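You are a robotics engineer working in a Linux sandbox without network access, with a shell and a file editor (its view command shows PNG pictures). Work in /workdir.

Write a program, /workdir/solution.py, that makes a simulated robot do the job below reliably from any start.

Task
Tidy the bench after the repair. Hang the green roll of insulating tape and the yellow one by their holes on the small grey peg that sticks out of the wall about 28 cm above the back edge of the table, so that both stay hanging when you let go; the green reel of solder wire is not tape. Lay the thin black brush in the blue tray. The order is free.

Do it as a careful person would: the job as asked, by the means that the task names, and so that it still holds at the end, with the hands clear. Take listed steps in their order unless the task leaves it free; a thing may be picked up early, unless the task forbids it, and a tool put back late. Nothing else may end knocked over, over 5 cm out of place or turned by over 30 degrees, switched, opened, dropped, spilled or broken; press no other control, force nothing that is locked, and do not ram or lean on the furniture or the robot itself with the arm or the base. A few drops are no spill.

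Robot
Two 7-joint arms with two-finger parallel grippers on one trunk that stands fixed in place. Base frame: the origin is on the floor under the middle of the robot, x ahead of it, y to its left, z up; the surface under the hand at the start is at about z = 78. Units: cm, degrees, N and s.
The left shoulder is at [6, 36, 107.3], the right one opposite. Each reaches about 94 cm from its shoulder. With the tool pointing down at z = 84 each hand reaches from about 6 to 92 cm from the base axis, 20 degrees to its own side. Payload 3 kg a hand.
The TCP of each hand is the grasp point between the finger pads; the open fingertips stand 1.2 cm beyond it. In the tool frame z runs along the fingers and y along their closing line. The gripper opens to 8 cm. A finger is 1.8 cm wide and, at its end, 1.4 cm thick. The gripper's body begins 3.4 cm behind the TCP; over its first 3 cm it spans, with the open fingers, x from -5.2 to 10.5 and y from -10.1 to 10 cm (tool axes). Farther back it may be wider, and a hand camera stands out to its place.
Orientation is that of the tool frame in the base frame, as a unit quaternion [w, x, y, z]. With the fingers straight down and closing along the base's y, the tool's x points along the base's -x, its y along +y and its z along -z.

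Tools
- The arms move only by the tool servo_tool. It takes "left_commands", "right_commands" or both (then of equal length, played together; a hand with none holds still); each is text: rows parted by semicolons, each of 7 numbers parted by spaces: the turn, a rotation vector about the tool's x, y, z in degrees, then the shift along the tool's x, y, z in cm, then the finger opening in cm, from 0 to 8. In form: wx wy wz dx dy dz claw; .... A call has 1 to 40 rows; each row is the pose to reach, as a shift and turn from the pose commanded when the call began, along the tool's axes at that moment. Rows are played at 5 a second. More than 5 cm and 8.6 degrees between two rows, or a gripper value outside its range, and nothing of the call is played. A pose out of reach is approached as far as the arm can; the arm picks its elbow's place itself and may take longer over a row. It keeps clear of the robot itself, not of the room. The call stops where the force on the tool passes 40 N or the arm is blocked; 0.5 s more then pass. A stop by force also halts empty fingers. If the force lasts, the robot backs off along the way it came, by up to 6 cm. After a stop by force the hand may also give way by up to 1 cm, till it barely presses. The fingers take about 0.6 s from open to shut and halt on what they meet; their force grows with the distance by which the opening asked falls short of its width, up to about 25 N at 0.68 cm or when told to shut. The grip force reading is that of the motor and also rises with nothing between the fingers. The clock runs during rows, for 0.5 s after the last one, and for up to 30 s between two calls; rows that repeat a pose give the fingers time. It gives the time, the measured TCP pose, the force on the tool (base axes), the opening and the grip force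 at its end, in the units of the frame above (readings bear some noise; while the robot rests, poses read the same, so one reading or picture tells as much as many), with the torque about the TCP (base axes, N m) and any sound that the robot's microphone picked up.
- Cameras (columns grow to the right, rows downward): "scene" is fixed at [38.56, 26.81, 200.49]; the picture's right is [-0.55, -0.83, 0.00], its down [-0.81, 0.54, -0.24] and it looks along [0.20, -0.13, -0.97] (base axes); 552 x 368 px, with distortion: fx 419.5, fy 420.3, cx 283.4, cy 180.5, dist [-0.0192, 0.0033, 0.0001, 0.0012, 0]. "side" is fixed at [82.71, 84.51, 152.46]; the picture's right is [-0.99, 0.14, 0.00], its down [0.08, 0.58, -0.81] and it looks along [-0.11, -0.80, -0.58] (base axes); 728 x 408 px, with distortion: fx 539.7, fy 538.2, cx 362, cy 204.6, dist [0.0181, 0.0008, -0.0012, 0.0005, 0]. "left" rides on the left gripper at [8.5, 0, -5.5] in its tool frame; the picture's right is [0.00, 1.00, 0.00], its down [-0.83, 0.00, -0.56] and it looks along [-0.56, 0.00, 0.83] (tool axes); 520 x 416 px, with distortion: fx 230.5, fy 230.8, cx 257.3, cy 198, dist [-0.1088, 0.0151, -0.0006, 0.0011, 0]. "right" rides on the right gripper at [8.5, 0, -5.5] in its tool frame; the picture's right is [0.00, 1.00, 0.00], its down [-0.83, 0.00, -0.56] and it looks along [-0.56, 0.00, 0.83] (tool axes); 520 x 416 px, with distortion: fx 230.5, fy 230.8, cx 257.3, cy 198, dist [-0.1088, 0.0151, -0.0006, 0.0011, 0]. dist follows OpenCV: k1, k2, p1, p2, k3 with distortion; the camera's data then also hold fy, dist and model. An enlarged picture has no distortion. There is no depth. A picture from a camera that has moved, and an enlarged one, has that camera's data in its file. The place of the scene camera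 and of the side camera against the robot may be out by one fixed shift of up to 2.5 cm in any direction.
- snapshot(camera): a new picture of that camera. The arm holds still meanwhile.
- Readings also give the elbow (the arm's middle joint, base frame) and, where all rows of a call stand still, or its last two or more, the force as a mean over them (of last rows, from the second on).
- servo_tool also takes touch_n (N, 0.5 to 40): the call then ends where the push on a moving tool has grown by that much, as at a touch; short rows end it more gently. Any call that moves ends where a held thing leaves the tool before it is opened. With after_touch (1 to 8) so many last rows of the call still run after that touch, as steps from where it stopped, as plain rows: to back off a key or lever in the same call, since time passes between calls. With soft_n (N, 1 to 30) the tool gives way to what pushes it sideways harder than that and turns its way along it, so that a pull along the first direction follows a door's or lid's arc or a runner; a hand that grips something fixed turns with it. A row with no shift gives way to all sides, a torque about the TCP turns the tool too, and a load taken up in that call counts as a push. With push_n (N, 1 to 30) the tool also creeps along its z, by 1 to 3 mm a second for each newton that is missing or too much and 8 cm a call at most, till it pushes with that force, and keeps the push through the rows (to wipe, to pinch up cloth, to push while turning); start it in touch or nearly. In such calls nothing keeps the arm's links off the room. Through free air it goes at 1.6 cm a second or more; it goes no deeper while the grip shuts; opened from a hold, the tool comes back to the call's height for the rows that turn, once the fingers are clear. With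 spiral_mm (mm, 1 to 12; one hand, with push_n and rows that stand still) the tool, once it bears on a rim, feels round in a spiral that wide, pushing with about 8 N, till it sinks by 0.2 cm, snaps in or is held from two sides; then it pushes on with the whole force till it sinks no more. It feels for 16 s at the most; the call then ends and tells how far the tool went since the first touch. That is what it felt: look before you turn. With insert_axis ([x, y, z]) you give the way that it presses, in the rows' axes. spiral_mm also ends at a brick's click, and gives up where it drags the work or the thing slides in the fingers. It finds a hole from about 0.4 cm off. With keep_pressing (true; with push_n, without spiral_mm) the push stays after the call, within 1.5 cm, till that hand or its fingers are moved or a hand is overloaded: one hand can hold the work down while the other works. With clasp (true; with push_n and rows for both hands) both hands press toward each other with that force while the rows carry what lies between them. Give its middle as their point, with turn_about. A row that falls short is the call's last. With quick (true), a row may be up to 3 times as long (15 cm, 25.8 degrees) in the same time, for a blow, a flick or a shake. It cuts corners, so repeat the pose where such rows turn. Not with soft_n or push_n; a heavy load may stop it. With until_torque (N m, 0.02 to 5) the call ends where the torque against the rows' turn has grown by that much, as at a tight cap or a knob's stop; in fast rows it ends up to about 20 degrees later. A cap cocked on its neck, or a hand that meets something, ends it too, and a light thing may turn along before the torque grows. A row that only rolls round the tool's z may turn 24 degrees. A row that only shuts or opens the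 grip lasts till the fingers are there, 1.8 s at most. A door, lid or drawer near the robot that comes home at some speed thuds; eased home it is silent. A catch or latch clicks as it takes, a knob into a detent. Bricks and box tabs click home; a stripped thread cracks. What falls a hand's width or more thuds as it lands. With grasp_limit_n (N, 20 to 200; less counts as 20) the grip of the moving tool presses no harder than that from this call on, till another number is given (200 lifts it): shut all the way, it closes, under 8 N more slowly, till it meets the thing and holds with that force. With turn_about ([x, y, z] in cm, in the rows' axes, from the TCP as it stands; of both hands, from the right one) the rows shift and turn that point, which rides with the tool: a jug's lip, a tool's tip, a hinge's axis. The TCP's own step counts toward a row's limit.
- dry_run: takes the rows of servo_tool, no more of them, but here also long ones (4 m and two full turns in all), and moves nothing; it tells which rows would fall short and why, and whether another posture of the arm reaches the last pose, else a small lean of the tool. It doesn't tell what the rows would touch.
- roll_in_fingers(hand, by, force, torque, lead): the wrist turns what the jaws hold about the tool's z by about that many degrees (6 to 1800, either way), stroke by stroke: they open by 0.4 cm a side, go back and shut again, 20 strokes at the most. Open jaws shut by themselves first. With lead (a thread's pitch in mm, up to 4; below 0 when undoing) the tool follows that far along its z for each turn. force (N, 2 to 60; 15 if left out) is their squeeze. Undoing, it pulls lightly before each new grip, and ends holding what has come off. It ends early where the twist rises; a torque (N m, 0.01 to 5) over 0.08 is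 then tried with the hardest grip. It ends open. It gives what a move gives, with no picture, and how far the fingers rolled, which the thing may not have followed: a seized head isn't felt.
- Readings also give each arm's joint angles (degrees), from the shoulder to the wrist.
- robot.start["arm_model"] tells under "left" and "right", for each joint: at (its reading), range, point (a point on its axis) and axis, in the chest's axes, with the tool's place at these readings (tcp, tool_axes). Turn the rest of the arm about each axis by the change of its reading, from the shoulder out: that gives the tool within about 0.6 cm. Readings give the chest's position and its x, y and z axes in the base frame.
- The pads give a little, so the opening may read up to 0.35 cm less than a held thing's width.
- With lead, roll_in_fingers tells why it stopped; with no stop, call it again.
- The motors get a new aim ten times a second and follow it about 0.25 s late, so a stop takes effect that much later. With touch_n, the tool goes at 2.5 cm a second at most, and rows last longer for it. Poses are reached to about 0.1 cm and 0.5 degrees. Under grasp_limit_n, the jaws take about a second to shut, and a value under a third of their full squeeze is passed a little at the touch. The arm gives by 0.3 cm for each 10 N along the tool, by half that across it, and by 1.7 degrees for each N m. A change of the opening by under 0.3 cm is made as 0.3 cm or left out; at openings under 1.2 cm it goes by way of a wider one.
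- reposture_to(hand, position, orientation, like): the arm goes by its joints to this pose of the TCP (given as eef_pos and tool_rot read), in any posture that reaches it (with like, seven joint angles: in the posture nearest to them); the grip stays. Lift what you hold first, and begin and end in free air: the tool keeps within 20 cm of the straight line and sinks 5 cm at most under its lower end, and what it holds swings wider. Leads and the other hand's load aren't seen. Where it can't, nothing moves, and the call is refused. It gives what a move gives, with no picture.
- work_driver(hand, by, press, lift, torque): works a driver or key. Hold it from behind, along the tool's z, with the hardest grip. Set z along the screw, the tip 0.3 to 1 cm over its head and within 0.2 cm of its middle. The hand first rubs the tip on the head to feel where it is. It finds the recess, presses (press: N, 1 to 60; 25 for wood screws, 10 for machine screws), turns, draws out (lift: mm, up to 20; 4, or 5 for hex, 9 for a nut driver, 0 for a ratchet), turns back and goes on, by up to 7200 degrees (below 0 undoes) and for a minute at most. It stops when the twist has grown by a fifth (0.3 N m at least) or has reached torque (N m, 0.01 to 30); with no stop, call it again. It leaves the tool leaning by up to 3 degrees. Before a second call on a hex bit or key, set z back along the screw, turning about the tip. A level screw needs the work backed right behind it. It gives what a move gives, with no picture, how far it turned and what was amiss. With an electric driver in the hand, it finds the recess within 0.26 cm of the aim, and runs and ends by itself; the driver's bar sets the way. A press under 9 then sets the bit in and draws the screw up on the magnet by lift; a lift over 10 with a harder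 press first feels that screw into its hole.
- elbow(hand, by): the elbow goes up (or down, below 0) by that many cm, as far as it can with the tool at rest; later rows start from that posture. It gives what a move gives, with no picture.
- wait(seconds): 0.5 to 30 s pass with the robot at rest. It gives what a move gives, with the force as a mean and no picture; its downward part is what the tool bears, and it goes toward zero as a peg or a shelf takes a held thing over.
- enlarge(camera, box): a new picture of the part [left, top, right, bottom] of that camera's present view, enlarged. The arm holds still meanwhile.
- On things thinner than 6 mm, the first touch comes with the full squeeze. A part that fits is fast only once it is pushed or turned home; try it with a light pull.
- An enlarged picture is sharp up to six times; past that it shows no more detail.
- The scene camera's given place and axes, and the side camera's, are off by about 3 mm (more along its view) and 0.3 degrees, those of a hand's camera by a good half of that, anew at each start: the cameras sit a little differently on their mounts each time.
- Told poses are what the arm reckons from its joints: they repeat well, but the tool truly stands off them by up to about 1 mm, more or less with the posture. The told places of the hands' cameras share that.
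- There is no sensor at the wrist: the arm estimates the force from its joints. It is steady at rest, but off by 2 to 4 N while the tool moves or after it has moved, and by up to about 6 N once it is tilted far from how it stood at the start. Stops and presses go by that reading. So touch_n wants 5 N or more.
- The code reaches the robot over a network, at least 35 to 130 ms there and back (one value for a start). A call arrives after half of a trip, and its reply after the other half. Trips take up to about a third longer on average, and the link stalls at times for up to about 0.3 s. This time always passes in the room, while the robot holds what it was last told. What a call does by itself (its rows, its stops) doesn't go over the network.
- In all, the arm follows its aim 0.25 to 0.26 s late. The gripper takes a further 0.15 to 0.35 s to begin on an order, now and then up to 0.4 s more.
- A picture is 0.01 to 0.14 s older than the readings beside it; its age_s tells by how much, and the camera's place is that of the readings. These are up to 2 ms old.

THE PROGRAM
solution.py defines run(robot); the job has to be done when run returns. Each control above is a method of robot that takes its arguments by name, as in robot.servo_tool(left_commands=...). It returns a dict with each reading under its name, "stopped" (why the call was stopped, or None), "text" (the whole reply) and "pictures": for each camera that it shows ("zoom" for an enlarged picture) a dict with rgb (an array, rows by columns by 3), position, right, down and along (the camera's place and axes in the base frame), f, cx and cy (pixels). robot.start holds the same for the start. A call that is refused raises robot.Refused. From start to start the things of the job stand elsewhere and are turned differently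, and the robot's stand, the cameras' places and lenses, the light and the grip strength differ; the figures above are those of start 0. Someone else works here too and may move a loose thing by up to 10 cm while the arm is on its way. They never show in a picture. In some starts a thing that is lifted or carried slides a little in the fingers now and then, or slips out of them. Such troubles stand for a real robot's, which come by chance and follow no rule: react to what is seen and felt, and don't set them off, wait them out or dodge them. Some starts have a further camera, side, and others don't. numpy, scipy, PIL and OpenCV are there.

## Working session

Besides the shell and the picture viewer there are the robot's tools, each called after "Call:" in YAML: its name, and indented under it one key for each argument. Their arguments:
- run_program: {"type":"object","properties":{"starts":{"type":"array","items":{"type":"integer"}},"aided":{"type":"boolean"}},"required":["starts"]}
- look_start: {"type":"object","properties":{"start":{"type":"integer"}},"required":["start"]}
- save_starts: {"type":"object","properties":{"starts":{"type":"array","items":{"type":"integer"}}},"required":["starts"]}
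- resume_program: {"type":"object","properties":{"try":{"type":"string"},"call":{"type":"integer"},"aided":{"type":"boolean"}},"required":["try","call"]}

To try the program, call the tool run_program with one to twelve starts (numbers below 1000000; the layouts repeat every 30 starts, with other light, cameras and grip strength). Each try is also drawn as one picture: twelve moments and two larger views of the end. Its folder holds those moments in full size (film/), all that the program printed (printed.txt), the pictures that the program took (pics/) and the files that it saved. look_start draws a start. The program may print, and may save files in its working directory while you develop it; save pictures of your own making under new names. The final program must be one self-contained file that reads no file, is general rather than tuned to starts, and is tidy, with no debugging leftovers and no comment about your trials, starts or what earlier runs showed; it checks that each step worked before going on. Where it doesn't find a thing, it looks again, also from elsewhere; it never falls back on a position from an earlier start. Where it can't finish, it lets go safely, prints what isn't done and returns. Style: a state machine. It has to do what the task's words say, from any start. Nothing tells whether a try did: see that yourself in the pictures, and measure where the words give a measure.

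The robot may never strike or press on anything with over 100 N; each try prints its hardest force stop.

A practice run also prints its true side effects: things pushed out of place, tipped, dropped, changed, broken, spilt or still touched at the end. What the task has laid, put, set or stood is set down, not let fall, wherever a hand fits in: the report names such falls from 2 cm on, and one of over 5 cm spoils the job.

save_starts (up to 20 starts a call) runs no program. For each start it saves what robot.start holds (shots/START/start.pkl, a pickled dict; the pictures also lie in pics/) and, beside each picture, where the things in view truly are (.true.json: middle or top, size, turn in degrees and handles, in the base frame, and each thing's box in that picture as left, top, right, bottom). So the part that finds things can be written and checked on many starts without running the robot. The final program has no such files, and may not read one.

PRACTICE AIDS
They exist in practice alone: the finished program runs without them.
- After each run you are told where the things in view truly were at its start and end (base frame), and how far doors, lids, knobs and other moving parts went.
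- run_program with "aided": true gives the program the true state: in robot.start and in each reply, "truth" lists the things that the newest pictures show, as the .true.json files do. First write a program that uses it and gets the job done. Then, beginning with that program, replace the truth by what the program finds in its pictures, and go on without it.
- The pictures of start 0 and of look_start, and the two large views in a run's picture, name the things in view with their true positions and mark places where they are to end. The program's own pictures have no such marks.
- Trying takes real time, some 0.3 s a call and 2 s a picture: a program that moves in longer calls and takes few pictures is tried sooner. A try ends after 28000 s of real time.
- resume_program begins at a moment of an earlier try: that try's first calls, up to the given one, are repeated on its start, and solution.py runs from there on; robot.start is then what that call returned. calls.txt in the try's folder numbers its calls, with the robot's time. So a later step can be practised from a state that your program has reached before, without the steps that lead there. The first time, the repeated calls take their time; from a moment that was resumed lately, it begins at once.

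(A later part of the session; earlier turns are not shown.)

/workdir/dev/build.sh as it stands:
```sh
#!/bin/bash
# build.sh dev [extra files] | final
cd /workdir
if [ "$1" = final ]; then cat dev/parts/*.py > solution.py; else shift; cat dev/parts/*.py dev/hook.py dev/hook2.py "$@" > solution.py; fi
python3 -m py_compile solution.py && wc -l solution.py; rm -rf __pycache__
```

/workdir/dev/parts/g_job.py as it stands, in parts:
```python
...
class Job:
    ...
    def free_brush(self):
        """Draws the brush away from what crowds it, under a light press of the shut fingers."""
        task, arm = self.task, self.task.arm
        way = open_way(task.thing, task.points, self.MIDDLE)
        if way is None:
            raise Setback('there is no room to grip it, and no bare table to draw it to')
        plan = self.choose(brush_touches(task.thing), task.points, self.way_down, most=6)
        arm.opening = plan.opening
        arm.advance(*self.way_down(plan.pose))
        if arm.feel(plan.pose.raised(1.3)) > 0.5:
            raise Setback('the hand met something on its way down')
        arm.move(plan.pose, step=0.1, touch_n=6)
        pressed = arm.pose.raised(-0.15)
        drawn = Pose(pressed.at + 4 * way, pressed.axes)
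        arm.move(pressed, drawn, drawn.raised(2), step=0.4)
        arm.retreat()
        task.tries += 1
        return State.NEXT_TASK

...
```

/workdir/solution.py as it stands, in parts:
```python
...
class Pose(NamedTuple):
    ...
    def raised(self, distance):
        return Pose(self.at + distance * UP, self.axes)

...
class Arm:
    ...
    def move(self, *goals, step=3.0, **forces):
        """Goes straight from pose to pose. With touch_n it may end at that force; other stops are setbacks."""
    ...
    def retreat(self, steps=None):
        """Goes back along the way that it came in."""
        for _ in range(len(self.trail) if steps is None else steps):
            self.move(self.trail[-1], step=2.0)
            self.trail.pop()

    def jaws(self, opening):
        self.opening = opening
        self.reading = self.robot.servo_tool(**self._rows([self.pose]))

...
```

```bash
cd /workdir; cat dev/parts/c_peg.py dev/parts/d_brush.py dev/parts/e_cloud.py
```

```text
# ---------------------------------------------------------------- the peg

def wall_spots(view):
    """Rays to the small dark spots that stand alone on plain, pale wall, each with a mark."""
    shade = np.log(cv2.GaussianBlur(view.rgb[..., 0], (0, 0), 2.5) + 5)
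    around = np.stack([np.roll(shade, np.round(19 * out[:2]).astype(int), (0, 1)) for out in ring(UP, 16)])
    contrast = np.percentile(around, 25, axis=0) - shade
    peaks = (contrast == ndimage.maximum_filter(contrast, 21)) & (contrast > 0.06) & (view.clear > 0)
    spots = []
    for v, u in np.argwhere(peaks):
        window = np.s_[max(v - 40, 0):v + 41, max(u - 40, 0):u + 41]
        patch = view.rgb[window][view.clear[window] > 0] + 5
        wall = np.median(patch, axis=0)
        plain = np.mean(np.abs(np.log(patch / wall)).max(1) < 0.25)
        if plain > 0.8 and wall.min() > 0.65 * wall.max():
            spots.append((view.rays([u, v]), min(contrast[v, u], 0.3) * (plain - 0.75)))
    return spots


def peg_guesses(views):
    """Spots at about the peg's height on which two views agree, the likeliest first."""
    guesses = []
    for (one, spots), (other, more) in itertools.combinations([(view, wall_spots(view)) for view in views], 2):
        for (a, a_mark), (b, b_mark) in itertools.product(spots, more):
            lengths = np.linalg.lstsq(np.stack([a, -b], 1), other.eye - one.eye, rcond=None)[0]
            p, q = one.eye + lengths[0] * a, other.eye + lengths[1] * b
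            gap, off = np.linalg.norm(p - q), abs(p[2] - PEG_Z)
            if gap < 0.9 and off < 5 and 15 < lengths.min() and lengths.max() < 70 and angle(a, b) > 8:
                guesses.append(Thing((p + q) / 2, -X, min(a_mark, b_mark) / (1 + gap + off / 2)))
    return sorted(guesses, key=lambda guess: -guess.score)


def peg_point(peg, out, up):
    return peg.centre + out * peg.axis + up * UP


def peg_outline(centre, axis, eye):
    peg = Thing(centre, axis)
    root, bend, tip = peg_point(peg, 1.0, 0.06), peg_point(peg, *PEG_BEND), peg_point(peg, *PEG_TIP)
    return np.vstack([centre + FLANGE_RADIUS * ring(axis, 36), rod_sides(root, bend, ROD_RADIUS, eye, 12),
                      rod_sides(bend, tip, ROD_RADIUS, eye, 7), tip + ROD_RADIUS * ring(tip - bend, 8)])


def edge_distance(view):
    """Pixels to the nearest sharp edge; soft shadows have none."""
    shade = cv2.GaussianBlur(np.log(view.rgb + 5), (0, 0), 1.5)
    dx, dy = (np.int16(np.clip(cv2.Sobel(shade, cv2.CV_32F, *d) * 1250, -3e4, 3e4)) for d in ((1, 0), (0, 1)))
    edges = cv2.Canny(dx, dy, 70, 160, L2gradient=True)
    return np.minimum(cv2.distanceTransform(255 - edges, cv2.DIST_L2, cv2.DIST_MASK_PRECISE), 300)


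def fit_peg(views, guess):
    """The peg's flange and direction, from enlarged views round a guess that may be 2 cm off."""
    fields = [(view, edge_distance(view)) for view in views]
    shifts = np.array(list(itertools.product(np.arange(-2.5, 2.6, 0.25), *[np.arange(-1.5, 1.6, 0.25)] * 2)))
    cost = np.zeros(len(shifts))
    for view, field in fields:
        points = peg_outline(guess.centre, guess.axis, view.eye) + shifts[:, None]
        distance = np.where(view.sees(points), view.sample(field, points) * view.pixel_size(guess.centre), 1)
        cost += np.minimum(distance, 0.3).mean(1)
    start = Thing(guess.centre + shifts[np.argmin(cost)], guess.axis)
    peg = fit_outline(peg_outline, start, fields, hold_axis=3e3, reach=0.4)
    marks = [outline_match(peg_outline(peg.centre, peg.axis, view.eye), view, field, 0.08) for view, field in fields]
    return peg._replace(score=float(np.mean(marks)))


def is_near_rod(peg, roll, up, within, length):
    """Whether a roll's middle is close to a line this far above the peg's rod, and no further out than `length`."""
    out = (roll.centre - peg.centre) @ peg.axis
    return bool(out < length and np.linalg.norm(roll.centre - peg_point(peg, out, up)) < within)


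def hangs_on(peg, view, colour):
    """Whether a view shows the roll hanging by its hole, behind the hook's tip."""
    finder = RollFinder([view], colour)
    roll = best_of(finder.fit(Thing(peg_point(peg, out, -PEG_SAG), peg.axis)) for out in (2, 4, 5.5))
    return roll.score > 0.45 and is_near_rod(peg, roll, -PEG_SAG, 1.2, PEG_TIP[0])


def shows_on(peg, view, colour):
    """Whether a view shows tape of this colour round the peg, where nothing else could hold it up."""
    rims = [peg_point(peg, out, -PEG_SAG) + 2.8 * ring(peg.axis, 40) for out in np.arange(0.5, 6, 0.5)]
    return view.share(RollFinder([view], colour).masks(view)[0], np.vstack(rims)) > 0.03


# ---------------------------------------------------------------- the brush

def brush_parts(centre, axis, eye, radii):
    """The outline of the brush's handle, of its head, and of its two ends."""
    tail, neck, nose = (centre + along * axis for along in (-BRUSH_HALF, BRUSH_NECK, BRUSH_HALF))
    across = np.linspace(-0.3, 0.3, 5)[:, None] * unit(np.cross(axis, eye - centre))
    return (rod_sides(tail + 0.3 * axis, neck - 0.4 * axis, radii[0], eye, 22),
            rod_sides(neck + 0.4 * axis, nose - 0.3 * axis, radii[1], eye, 10),
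            np.vstack([tail + across, nose + across]))


class BrushFinder(Finder):
    """Finds the brush: a straight black bar of the right length with a wider head. Its axis runs to the head."""

    FLAT, ON_SIDE = (HANDLE_RADIUS, HEAD_RADIUS), (0.27, 0.6)  # half the width of its handle and of its head
    SHADES = (0.12, 0.9), (0.11, 1.4), (0.06, 0.75), (0.19, 0.75)  # how blue and how bright its black may look
    radii = FLAT

    def masks(self, view):
        blueness, light = view.blueness(), view.rgb.mean(-1)
        light = light / max(np.median(light[view.clear > 0]), 1) if view.clear.any() else light
        neutral = (blueness > -0.2) & ~view.beyond_cloth
        return [neutral & (blueness < blue) & (light < bright) for blue, bright in self.SHADES]

    def outline(self, centre, axis, eye):
        return np.vstack(brush_parts(centre, axis, eye, self.radii))

    def rate(self, brush, view, field):
        """How well a view shows the brush against a blue ground (0 to 1), and how much that view counts."""
        spine = brush.centre + np.linspace(0.4 - BRUSH_HALF, BRUSH_HALF - 0.4, 40)[:, None] * brush.axis
        seen = view.sees(spine).mean()
        if seen < 0.3:
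            return 0.0, 0.0
        handle, head, ends = (outline_match(part, view, field, slack) for part, slack in
                              zip(brush_parts(brush.centre, brush.axis, view.eye, self.radii), (0.1, 0.1, 0.5)))
        flanks = np.split(rod_sides(spine[0], spine[-1], 1.3, view.eye, 20), 2)
        ground = (view.blueness() > 0.1) & (field > 0) | view.beyond_cloth
        apart = min(view.share(ground, flank) for flank in flanks)
        shape = (0.5 * handle + 0.25 * head + 0.25 * ends) ** 1.5
        return view.share(field < 0, spine) ** 2 * shape * min(0.6 + apart, 1.0), seen

    def fit(self, guess, **options):
        """The brush lying flat, or else on its side."""
        self.radii = self.FLAT
        flat = super().fit(guess, **options)
        if flat.score > 0.75:
            return flat
        self.radii = self.ON_SIDE
        return best_of([flat, super().fit(guess, **options)])

    def bars(self, near, within, count=4):
        """The places on the table that look most like a lone black bar; near ones are favoured."""
        view, field = self.field_sets[0][0]
        grid = at_height(near, TABLE_Z + BRUSH_HEIGHT) + square(within + BRUSH_HALF, 0.25)
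        black = view.sample(np.float32(field < 0) * view.clear, grid)
        offsets, yaws, responses = square(BRUSH_HALF + 2, 0.25), np.arange(0, 180, 3), []
        for yaw in yaws:
            along, across = np.abs(offsets @ heading(yaw)), np.abs(offsets @ heading(yaw + 90))
            parts = ((1.0, (along < BRUSH_HALF) & (across < 0.45)),
                     (-0.9, (along < BRUSH_HALF) & (np.abs(across - 1.3) < 0.4)),
                     (-0.3, (np.abs(along - BRUSH_HALF - 0.9) < 0.6) & (across < 0.6)))
            responses.append(cv2.filter2D(black, -1, np.float32(sum(w * part / part.sum() for w, part in parts)),
                                          borderType=cv2.BORDER_CONSTANT))
        best, which = np.max(responses, 0), np.argmax(responses, 0)
        peaks = (best == ndimage.maximum_filter(best, 25)) & (best > 0.2)
        bars = [Thing(grid[i, j], heading(yaws[which[i, j]]), best[i, j]) for i, j in np.argwhere(peaks)]
        return sorted(bars, key=lambda bar: 0.01 * np.linalg.norm(bar.centre - near) - bar.score)[:count]

    def fit_bar(self, bar):
        """The brush where a bar was seen: lying on the table, or else propped on something."""
        best = best_of(self.fit(bar._replace(axis=way * bar.axis), hold_z=1e3, hold_axis=1e5) for way in (1, -1))
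        if best.score > 0.85 or len(self.views) == 1:
            return best
        raised = [Thing(self.along_sight(bar.centre, TABLE_Z + height), way * bar.axis)
                  for height in (1.0, 2.5, 4.5) for way in (1, -1)]
        free = best_of(self.fit(guess) for guess in raised)
        return free if free.score > best.score + 0.04 and free.centre[2] > TABLE_Z + BRUSH_HEIGHT else best

    def search(self, near, within):
        return best_of(self.fit_bar(bar) for bar in self.bars(near, within))


class BrushFollower(BrushFinder):
    """Follows the brush from close by, where glare may turn part of it light grey."""

    SHADES = *BrushFinder.SHADES, (0.09, 3.0)


# ---------------------------------------------------------------- the tray

def tray_axes(tray):
    """Columns: across the tray, along it, and up."""
    return np.stack([tray.axis, np.cross(UP, tray.axis), UP], 1)


def tray_walls(tray):
    """Points on the tray's walls, which are too plain to show in a survey."""
    offsets = square(TRAY_HALF[1], 0.2).reshape(-1, 3)
    beyond = (np.abs(offsets[:, :2]) - TRAY_HALF).max(1)
    rim = tray.centre + offsets[np.abs(beyond + 0.2) < 0.3] @ tray_axes(tray).T
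    return np.vstack([rim - down * UP for down in (0, 0.3, 0.6, 0.9, 1.5)])


def match_tray(view, near, within, yaws, step):
    """The best place for the tray's rim: plain blue inside it, and the patterned cloth just outside."""
    offsets = np.abs(square(TRAY_HALF[1] + 2, step)[..., :2]) - TRAY_HALF
    inside = offsets.max(-1) < -0.5
    blue = np.float32(view.blueness() > 0.15) * view.clear
    trays = []
    for yaw in yaws:
        grid = at_height(near, TABLE_Z + TRAY_RIM) + square(within + TRAY_HALF[1] + 2, step) @ turn(UP, yaw).T
        shade = cv2.GaussianBlur(np.log(view.sample(view.rgb, grid).mean(-1) + 10), (0, 0), 0.2 / step)
        rough = [np.clip(np.abs(slope) / 0.15, 0, 1) for slope in np.gradient(shade, step)]
        layers = [(view.sample(blue, grid) * (1 - np.maximum(*rough)), inside / inside.sum())]
        for run in (0, 1):
            beyond = offsets[..., 1 - run]
            band = (np.abs(beyond) < 1.3) & (offsets[..., run] < -2)
            layers.append((rough[run], band * np.clip(beyond / step, -1, 1) / band.sum()))
        response = sum(cv2.filter2D(np.float32(layer), -1, np.float32(kernel), borderType=cv2.BORDER_CONSTANT)
                       for layer, kernel in layers)
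        peak = np.unravel_index(np.argmax(response), response.shape)
        trays.append(Thing(grid[peak], heading(yaw), float(response[peak])))
    return best_of(trays)


def search_tray(view, near, within):
    rough = match_tray(view, near, within, np.arange(-90, 90, 6), 0.4)
    yaw = np.degrees(np.arctan2(rough.axis[1], rough.axis[0]))
    return match_tray(view, rough.centre, 2, yaw + np.arange(-5, 6), 0.15)


# ---------------------------------------------------------------- what stands round a thing

def survey(views, near, half=21.0):
    """Points on the surfaces round a place, found where views from different spots look alike."""
    def texture(view, points):
        shade = view.sample(view.rgb.mean(-1), points)
        shade = np.tanh((shade - cv2.GaussianBlur(shade, (0, 0), 1.5)) / 3)
        return shade, cv2.GaussianBlur(shade * shade, (0, 0), 1.8) + 0.03

    first, heights = views[0], TABLE_Z + np.arange(-1.0, 15, 0.33)
    table = at_height(near, TABLE_Z) + square(half, SURVEY_STEP)
    drift = (table - first.eye) / (TABLE_Z - first.eye[2])
    shade, power = texture(first, table)
    likeness = []
    for z in heights:
        layer, marks = table + drift * (z - TABLE_Z), []
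        for view in views[1:]:
            other, other_power = texture(view, layer)
            mark = cv2.GaussianBlur(shade * other, (0, 0), 1.8) / np.sqrt(power * other_power)
            marks.append(np.where(view.sees(layer), mark, 0.3))
        likeness.append(np.sort(marks, 0)[1:].mean(0))
    likeness = ndimage.gaussian_filter(np.array(likeness), (0.6, 0.7, 0.7))
    level = likeness[1:-1].argmax(0) + 1
    below, best, above = (np.take_along_axis(likeness, level[None] + k, 0)[0] for k in (-1, 0, 1))
    rival = np.where(np.abs(np.arange(len(heights))[:, None, None] - level) > 5, likeness, -1).max(0)
    z = heights[level] + 0.33 * np.clip((above - below) / np.maximum(4 * best - 2 * (above + below), 1e-3), -0.5, 0.5)
    sure = first.sees(table) & (best > 0.45) & (best > rival + 0.12)
    without_specks = cv2.filterSpeckles(np.int16(np.where(sure, 10 * z, 0)), 0, 50, 4)[0]
    sure = (without_specks > 0) & (np.abs(z - ndimage.median_filter(z, 7)) < 0.5)
    points = (table + drift * (z - TABLE_Z)[..., None])[sure]
    low = points[points[:, 2] < TABLE_Z + 0.6, 2]
    return points + UP * (TABLE_Z - np.median(low)) if len(low) > 500 else points


def obstacles_in(points):
    """The points that stand above the table; what rises to the survey's top is taken to go on upward."""
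    tall = points[points[:, 2] > TABLE_Z + 12]
    return np.vstack([points[points[:, 2] > TABLE_Z + 0.4]] + [tall + rise * UP for rise in (4, 8, 12)])


def apart_from_roll(points, roll):
    along = (points - roll.centre) @ roll.axis
    out = np.linalg.norm(points - roll.centre - along[:, None] * roll.axis, axis=1)
    return points[(out > ROLL_RADIUS + 0.85) | (np.abs(along) > ROLL_HALF + 0.9)]


def apart_from_brush(points, brush):
    along = np.clip((points - brush.centre) @ brush.axis, -BRUSH_HALF, BRUSH_HALF)
    return points[np.linalg.norm(points - brush.centre - along[:, None] * brush.axis, axis=1) > 1.25]


def vacated(points, place):
    """The surfaces once the roll has left this place, with a block wherever the survey found nothing."""
    points = np.vstack([points, at_height(place, TABLE_Z) + square(ROLL_RADIUS, 0.2).reshape(-1, 3)])
    cells = at_height(place, TABLE_Z + 8) + square(27, 0.6).reshape(-1, 3)
    return np.vstack([points, cells[cKDTree(points[:, :2]).query(cells[:, :2])[0] > 2.0]])


def lowest_corner(pose, boxes):
    return pose.at[2] + (boxes * pose.axes[2]).min(1).sum(1).min()


def crowding(pose, openings, obstacles):
    """How hard the hand, coming in along its z, would run into things; about 1 for a graze."""
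    fingers = np.vstack([finger_boxes(opening) for opening in openings])
    if lowest_corner(pose, fingers) < TABLE_Z + 0.1 or lowest_corner(pose, BODY_BOXES) < TABLE_Z + 1:
        return np.inf
    local, cost = pose.to_tool(obstacles), 0.0
    for boxes, margin, weight in ((fingers, 0.5, 0.02), (BODY_BOXES, 1.0, 0.03)):
        low, high = boxes[:, :1], boxes[:, 1:]
        close = local[np.all(local < boxes.max((0, 1)) + margin, axis=1)]
        gap = np.maximum((close - high).max(-1), (low - close)[..., :2].max(-1)).min(0)
        cost += weight * np.sum(np.clip(1 - gap / margin, 0, 2) ** 2)
    return cost


# ---------------------------------------------------------------- ways to grip and to set down

class Plan(NamedTuple):
    """A pose at which to grip or let go, the opening to use there, and what speaks against it."""
    pose: Pose
    opening: float
    cost: float


def axes_from(closing, pointing):
    return np.stack([np.cross(closing, pointing), closing, pointing], 1)


def lifted_clear(pose, floor, opening):
    """The pose, raised as far as the fingertips need to clear a floor."""
    return pose.raised(max(floor + 0.2 - lowest_corner(pose, finger_boxes(opening)), 0))


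def roll_grips(roll, points):
    """Grips across the roll's outside: best along its axis, with the fingertips over ground that was seen."""
    ground = cKDTree(np.vstack([points, 1e3 * X])[:, :2])
    tips = np.array([[x, y, 1.2] for x in (-0.7, 0, 0.7) for y in (-5.3, -4.5, 4.5, 5.3)])
    for closing, lean in itertools.product(ring(roll.axis, 24), range(-90, 91, 15)):
        pointing = turn(closing, lean) @ -roll.axis
        slant = angle(pointing, -UP)
        if slant > 46:
            continue
        for depth in (0.3, 0.6, 1.0, 1.35):
            pose = lifted_clear(Pose(roll.centre - depth * pointing, axes_from(closing, pointing)), TABLE_Z, 8)
            shallow = pose.to_tool(roll.centre)[2] - 0.55
            unseen = np.mean(ground.query(pose.to_base(tips)[:, :2])[0] > 0.25)
            cost = 0.03 * min(abs(lean), 45) + 1.5 * (abs(lean) > 15) + 0.015 * slant
            cost += shallow + 3 * max(shallow, 0) ** 2 + 4 * unseen
            if shallow < 0.9:
                yield Plan(pose, 8.0, cost)
                yield Plan(pose, 7.3, cost + 0.4)


def table_in(points):
    """The bare table among the points, for looking up by x and y."""
    return cKDTree(points[np.abs(points[:, 2] - TABLE_Z) < 0.4, :2])


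def bare_spots(points, near, radius):
    """A few places round `near` that have bare table within a radius, each with what speaks against it."""
    spots = (at_height(near, TABLE_Z) + square(12, 1.5)).reshape(-1, 3)
    room = cKDTree(np.vstack([obstacles_in(points), 1e3 * X])[:, :2]).query(spots[:, :2], k=6)[0][:, -1]
    seen = table_in(points).query_ball_point(spots[:, :2], radius, return_length=True) * SURVEY_STEP ** 2
    costs = np.maximum(radius + 1.5 - room, 0) + 4 * np.maximum(0.8 - seen / (np.pi * radius ** 2), 0)
    costs += 0.05 * np.linalg.norm(spots - near, axis=1)
    return [(spots[index], costs[index]) for index in np.argsort(costs)[:4]]


def roll_rests(held, points, near):
    """Poses that set a held roll down on bare table, as flat as the hand can."""
    for spot, cost in bare_spots(points, near, 5.0):
        for yaw, pitch in itertools.product(range(-120, 121, 30), (0, 15, 30, 42, -15, -30)):
            axes = orient(yaw, pitch)
            upright = abs((axes @ held.axis)[2])
            height = ROLL_HALF * upright + ROLL_RADIUS * np.sqrt(max(1 - upright ** 2, 0)) + 0.15
            pose = lifted_clear(Pose(spot + height * UP - axes @ held.centre, axes), TABLE_Z, 8)
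            if upright > 0.4:
                yield Plan(pose, 8.0, cost + height + 0.01 * abs(pitch))


def brush_grips(brush):
    """Grips across the handle and square to it; best near the brush's middle."""
    level = unit(np.cross(UP, brush.axis))
    pointing = unit(np.cross(level, brush.axis))
    for way, along, depth in itertools.product((1, -1), (0.5, 2.3, -1.5, -3.5, -5.0, -6.5), (0.6, 1.0)):
        at = brush.centre + along * brush.axis - depth * pointing
        pose = lifted_clear(Pose(at, axes_from(way * level, pointing)), TABLE_Z, 4)
        for opening in (3.6, 2.2):
            yield Plan(pose, opening, 0.25 * abs(along - 0.5) + 2 * (depth - 0.6) + 0.4 * (opening < 3))


def open_way(brush, points, toward):
    """A direction in which the brush can slide onto bare table: across it, or else along it. None if there is none."""
    def merit(way):
        swept = apart_from_brush(np.vstack([spine + distance * way for distance in range(2, 6)]), brush)
        return np.mean(table.query(swept[:, :2])[0] < 0.3) + 0.1 * way @ unit(toward - brush.centre)

    table, level = table_in(points), unit(np.cross(UP, brush.axis))
    spine = brush.centre + np.linspace(-BRUSH_HALF, BRUSH_HALF, 16)[:, None] * brush.axis
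    ways = (max(line, -line, key=merit) for line in (level, np.cross(level, UP)))
    return next((way for way in ways if merit(way) > 0.7), None)


def brush_touches(brush):
    """Poses that have the shut fingertips a little below the handle's top, with their narrow way across it."""
    level = unit(np.cross(UP, brush.axis))
    for way, along, aside in itertools.product((1, -1), (0.5, 2.3, -1.5, -3.5), np.linspace(-0.9, 0.9, 7)):
        pose = Pose(brush.centre + along * brush.axis + aside * level + UP, axes_from(way * np.cross(level, UP), -UP))
        yield Plan(pose, 0.0, 0.25 * abs(along - 0.5) + 2 * abs(aside))


def brush_stopovers(held, points, near):
    """Poses that lay a held brush on bare table."""
    for (spot, cost), yaw in itertools.product(bare_spots(points, near, BRUSH_HALF), range(0, 360, 30)):
        axes = orient(yaw)
        yield Plan(Pose(at_height(spot - axes @ held.centre, TABLE_Z + 1.35), axes), 3.6, cost)


def floor_blue(view, floor):
    """Marks the pixels that are about as strongly blue as most points of the tray's floor."""
    strength = view.rgb[..., 2] - view.rgb[..., 0]
    seen = view.sees(floor)
    return strength > 0.42 * (np.median(view.sample(strength, floor)[seen]) if seen.any() else np.inf)


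def tray_floor(view, tray):
    """Points on the tray's floor: those that are bare, and those on which something lies."""
    offsets = square(TRAY_HALF[1], 0.2)
    grid = at_height(tray.centre, TABLE_Z + TRAY_FLOOR) + offsets @ tray_axes(tray).T
    inside = np.all(np.abs(offsets[..., :2]) < TRAY_HALF - 1.5, axis=-1) & view.sees(grid)
    taken = ndimage.binary_opening(view.sample(np.float32(floor_blue(view, grid[inside])), grid) < 0.5)
    return grid[inside & ~taken], grid[inside & taken]


def brush_rests(held, tray, taken):
    """Poses that lay a held brush on the tray's floor, with it and the fingers clear of walls and contents."""
    def wall_room(points):
        return (TRAY_HALF - 0.4 - np.abs((points - tray.centre) @ tray_axes(tray))[..., :2]).min(-1)

    contents = cKDTree(np.vstack([taken, 1e3 * X])[:, :2])
    spine = held.centre + np.linspace(-BRUSH_HALF, BRUSH_HALF, 21)[:, None] * held.axis
    tips, knuckles = (np.array([[x, y, 0] for x in (-0.9, 0.9) for y in (-out, out)]) for out in (2.4, 3.3))
    height = TABLE_Z + TRAY_FLOOR + 1.35
    spots = (at_height(tray.centre, height) + square(10, 0.4) @ tray_axes(tray).T).reshape(-1, 1, 3)
    for yaw in range(0, 360, 15):
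        axes = tray_axes(tray) @ orient(yaw)
        brush_at, tips_at, knuckles_at = (spots + part @ axes.T for part in (spine, tips, knuckles))
        walls = np.minimum(wall_room(brush_at).min(1) - 1.2, wall_room(knuckles_at).min(1))
        things = np.minimum(contents.query(brush_at[..., :2])[0].min(1) - HEAD_RADIUS - 0.5,
                            contents.query(tips_at[..., :2])[0].min(1))
        costs = np.where(walls > 0.3, 2 * np.clip(1.1 - walls, 0, 1) + 2 * np.clip(0.9 - things, 0, 1.5), np.inf)
        costs += 0.02 * np.linalg.norm(spots[:, 0] - tray.centre, axis=1)
        for _ in range(3):
            best = np.argmin(costs)
            yield Plan(Pose(spots[best, 0], axes), 1.9, costs[best])
            costs[np.linalg.norm(spots[:, 0] - spots[best], axis=1) < 4] = np.inf


def carrying_height(held, start, end, points):
    """The lowest height of the TCP at which the held brush clears the tray's rim and all else on its way."""
    track = cKDTree(np.linspace(start, end, 30)[:, :2])
    sweep = BRUSH_HALF + abs(held.centre[0]) + 0.5
    heights = np.sort(np.append(points[track.query(points[:, :2])[0] < sweep, 2], TABLE_Z))
    hang = max(held.centre[2] + BRUSH_HALF * abs(held.axis[2]) + HEAD_RADIUS, 1.2)
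    return max(heights[-25:][0], TABLE_Z + TRAY_RIM + 0.3) + hang + 1.2


def floor_unchanged(view, hand, bare, taken):
    """Whether, to both sides of the held brush, the tray's floor is still blue where it was bare and only there."""
    def blue_share(points, otherwise):
        points = points[np.abs(unit(points - view.eye) @ hand.axes[:, 1]) > 0.2]
        enough = len(points) > 150 and view.sees(points).sum() > 150
        return view.share(floor_blue(view, bare), points) if enough else otherwise

    return blue_share(bare, 1) > 0.88 and blue_share(taken, 0) < 0.35


def lies_in(tray, brush):
    ends = (brush.centre + np.outer((-BRUSH_HALF, BRUSH_HALF), brush.axis) - tray.centre) @ tray_axes(tray)
    return bool(np.all(np.abs(ends[:, :2]) < TRAY_HALF - 0.2) and np.all(ends[:, 2] < -0.8))
```

```bash
cd /workdir; python3 - <<'E'
p='dev/parts/g_job.py'
s=open(p).read()
a="""        arm.move(pressed, drawn, drawn.raised(2), step=0.4)
        arm.retreat()
"""
assert s.count(a)==1
s=s.replace(a,a+"        arm.jaws(8.0)\n")
open(p,'w').write(s)
E
sed -n 158,200p dev/parts/g_job.py; dev/build.sh final; cp solution.py dev/final_v3.py; awk 'length>120' solution.py | wc -l; grep -nE "truth|open\(|imwrite|pickle|start [0-9]|debug|TODO" solution.py; python3 -m pyflakes solution.py 2>&1 | head
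```

```text
            raise Setback('it is not seen to lie where it did')
        return seen._replace(centre=last.centre + shift)

    def take(self, widths):
        """Closes the fingers on the thing, after seeing from above and from close by that it is still there."""
        task, arm = self.task, self.task.arm
        arm.opening = task.grip.opening
        turning, hover = self.way_down(task.grip.pose)
        arm.go(turning)
        arm.advance(hover)
        seen = self.see_unmoved(1.2)
        pose = Pose(task.grip.pose.at + seen.centre - task.thing.centre, hover.axes)
        task.thing = seen
        short = arm.feel(pose)
        seen = self.see_unmoved(0.7)
        if short > 0.5:
            raise Setback('the hand met something on its way down')
        task.grip, task.held, task.laid = task.grip._replace(pose=arm.pose), seen.in_tool(arm.pose), False
        arm.jaws(0)
        if not widths[0] < arm.width < widths[1]:
            self.let_go(task.grip.opening)
            raise Setback('the fingers did not close on it as they should')

    def note_hold(self, **options):
        """Sees how the thing sits in the fingers; tells whether the picture showed it well."""
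        task, pose = self.task, self.task.arm.pose
        seen = self.see(task.held.in_base(pose), **options)
        if seen.score > 0.45:
            task.held = seen.in_tool(pose)
        return seen.score > 0.45

    def let_go(self, opening):
        task, arm = self.task, self.task.arm
        task.thing = task.held.in_base(arm.pose)
        arm.jaws(opening)
        if arm.width < opening - 0.5:
            arm.jaws(opening)
        task.held = None

    def recover(self):
        """Gets the hand out into free air; what it still holds is then put down."""
        task, arm = self.task, self.task.arm
        if task.held:
1523 solution.py
0
python3.13: No module named pyflakes
```

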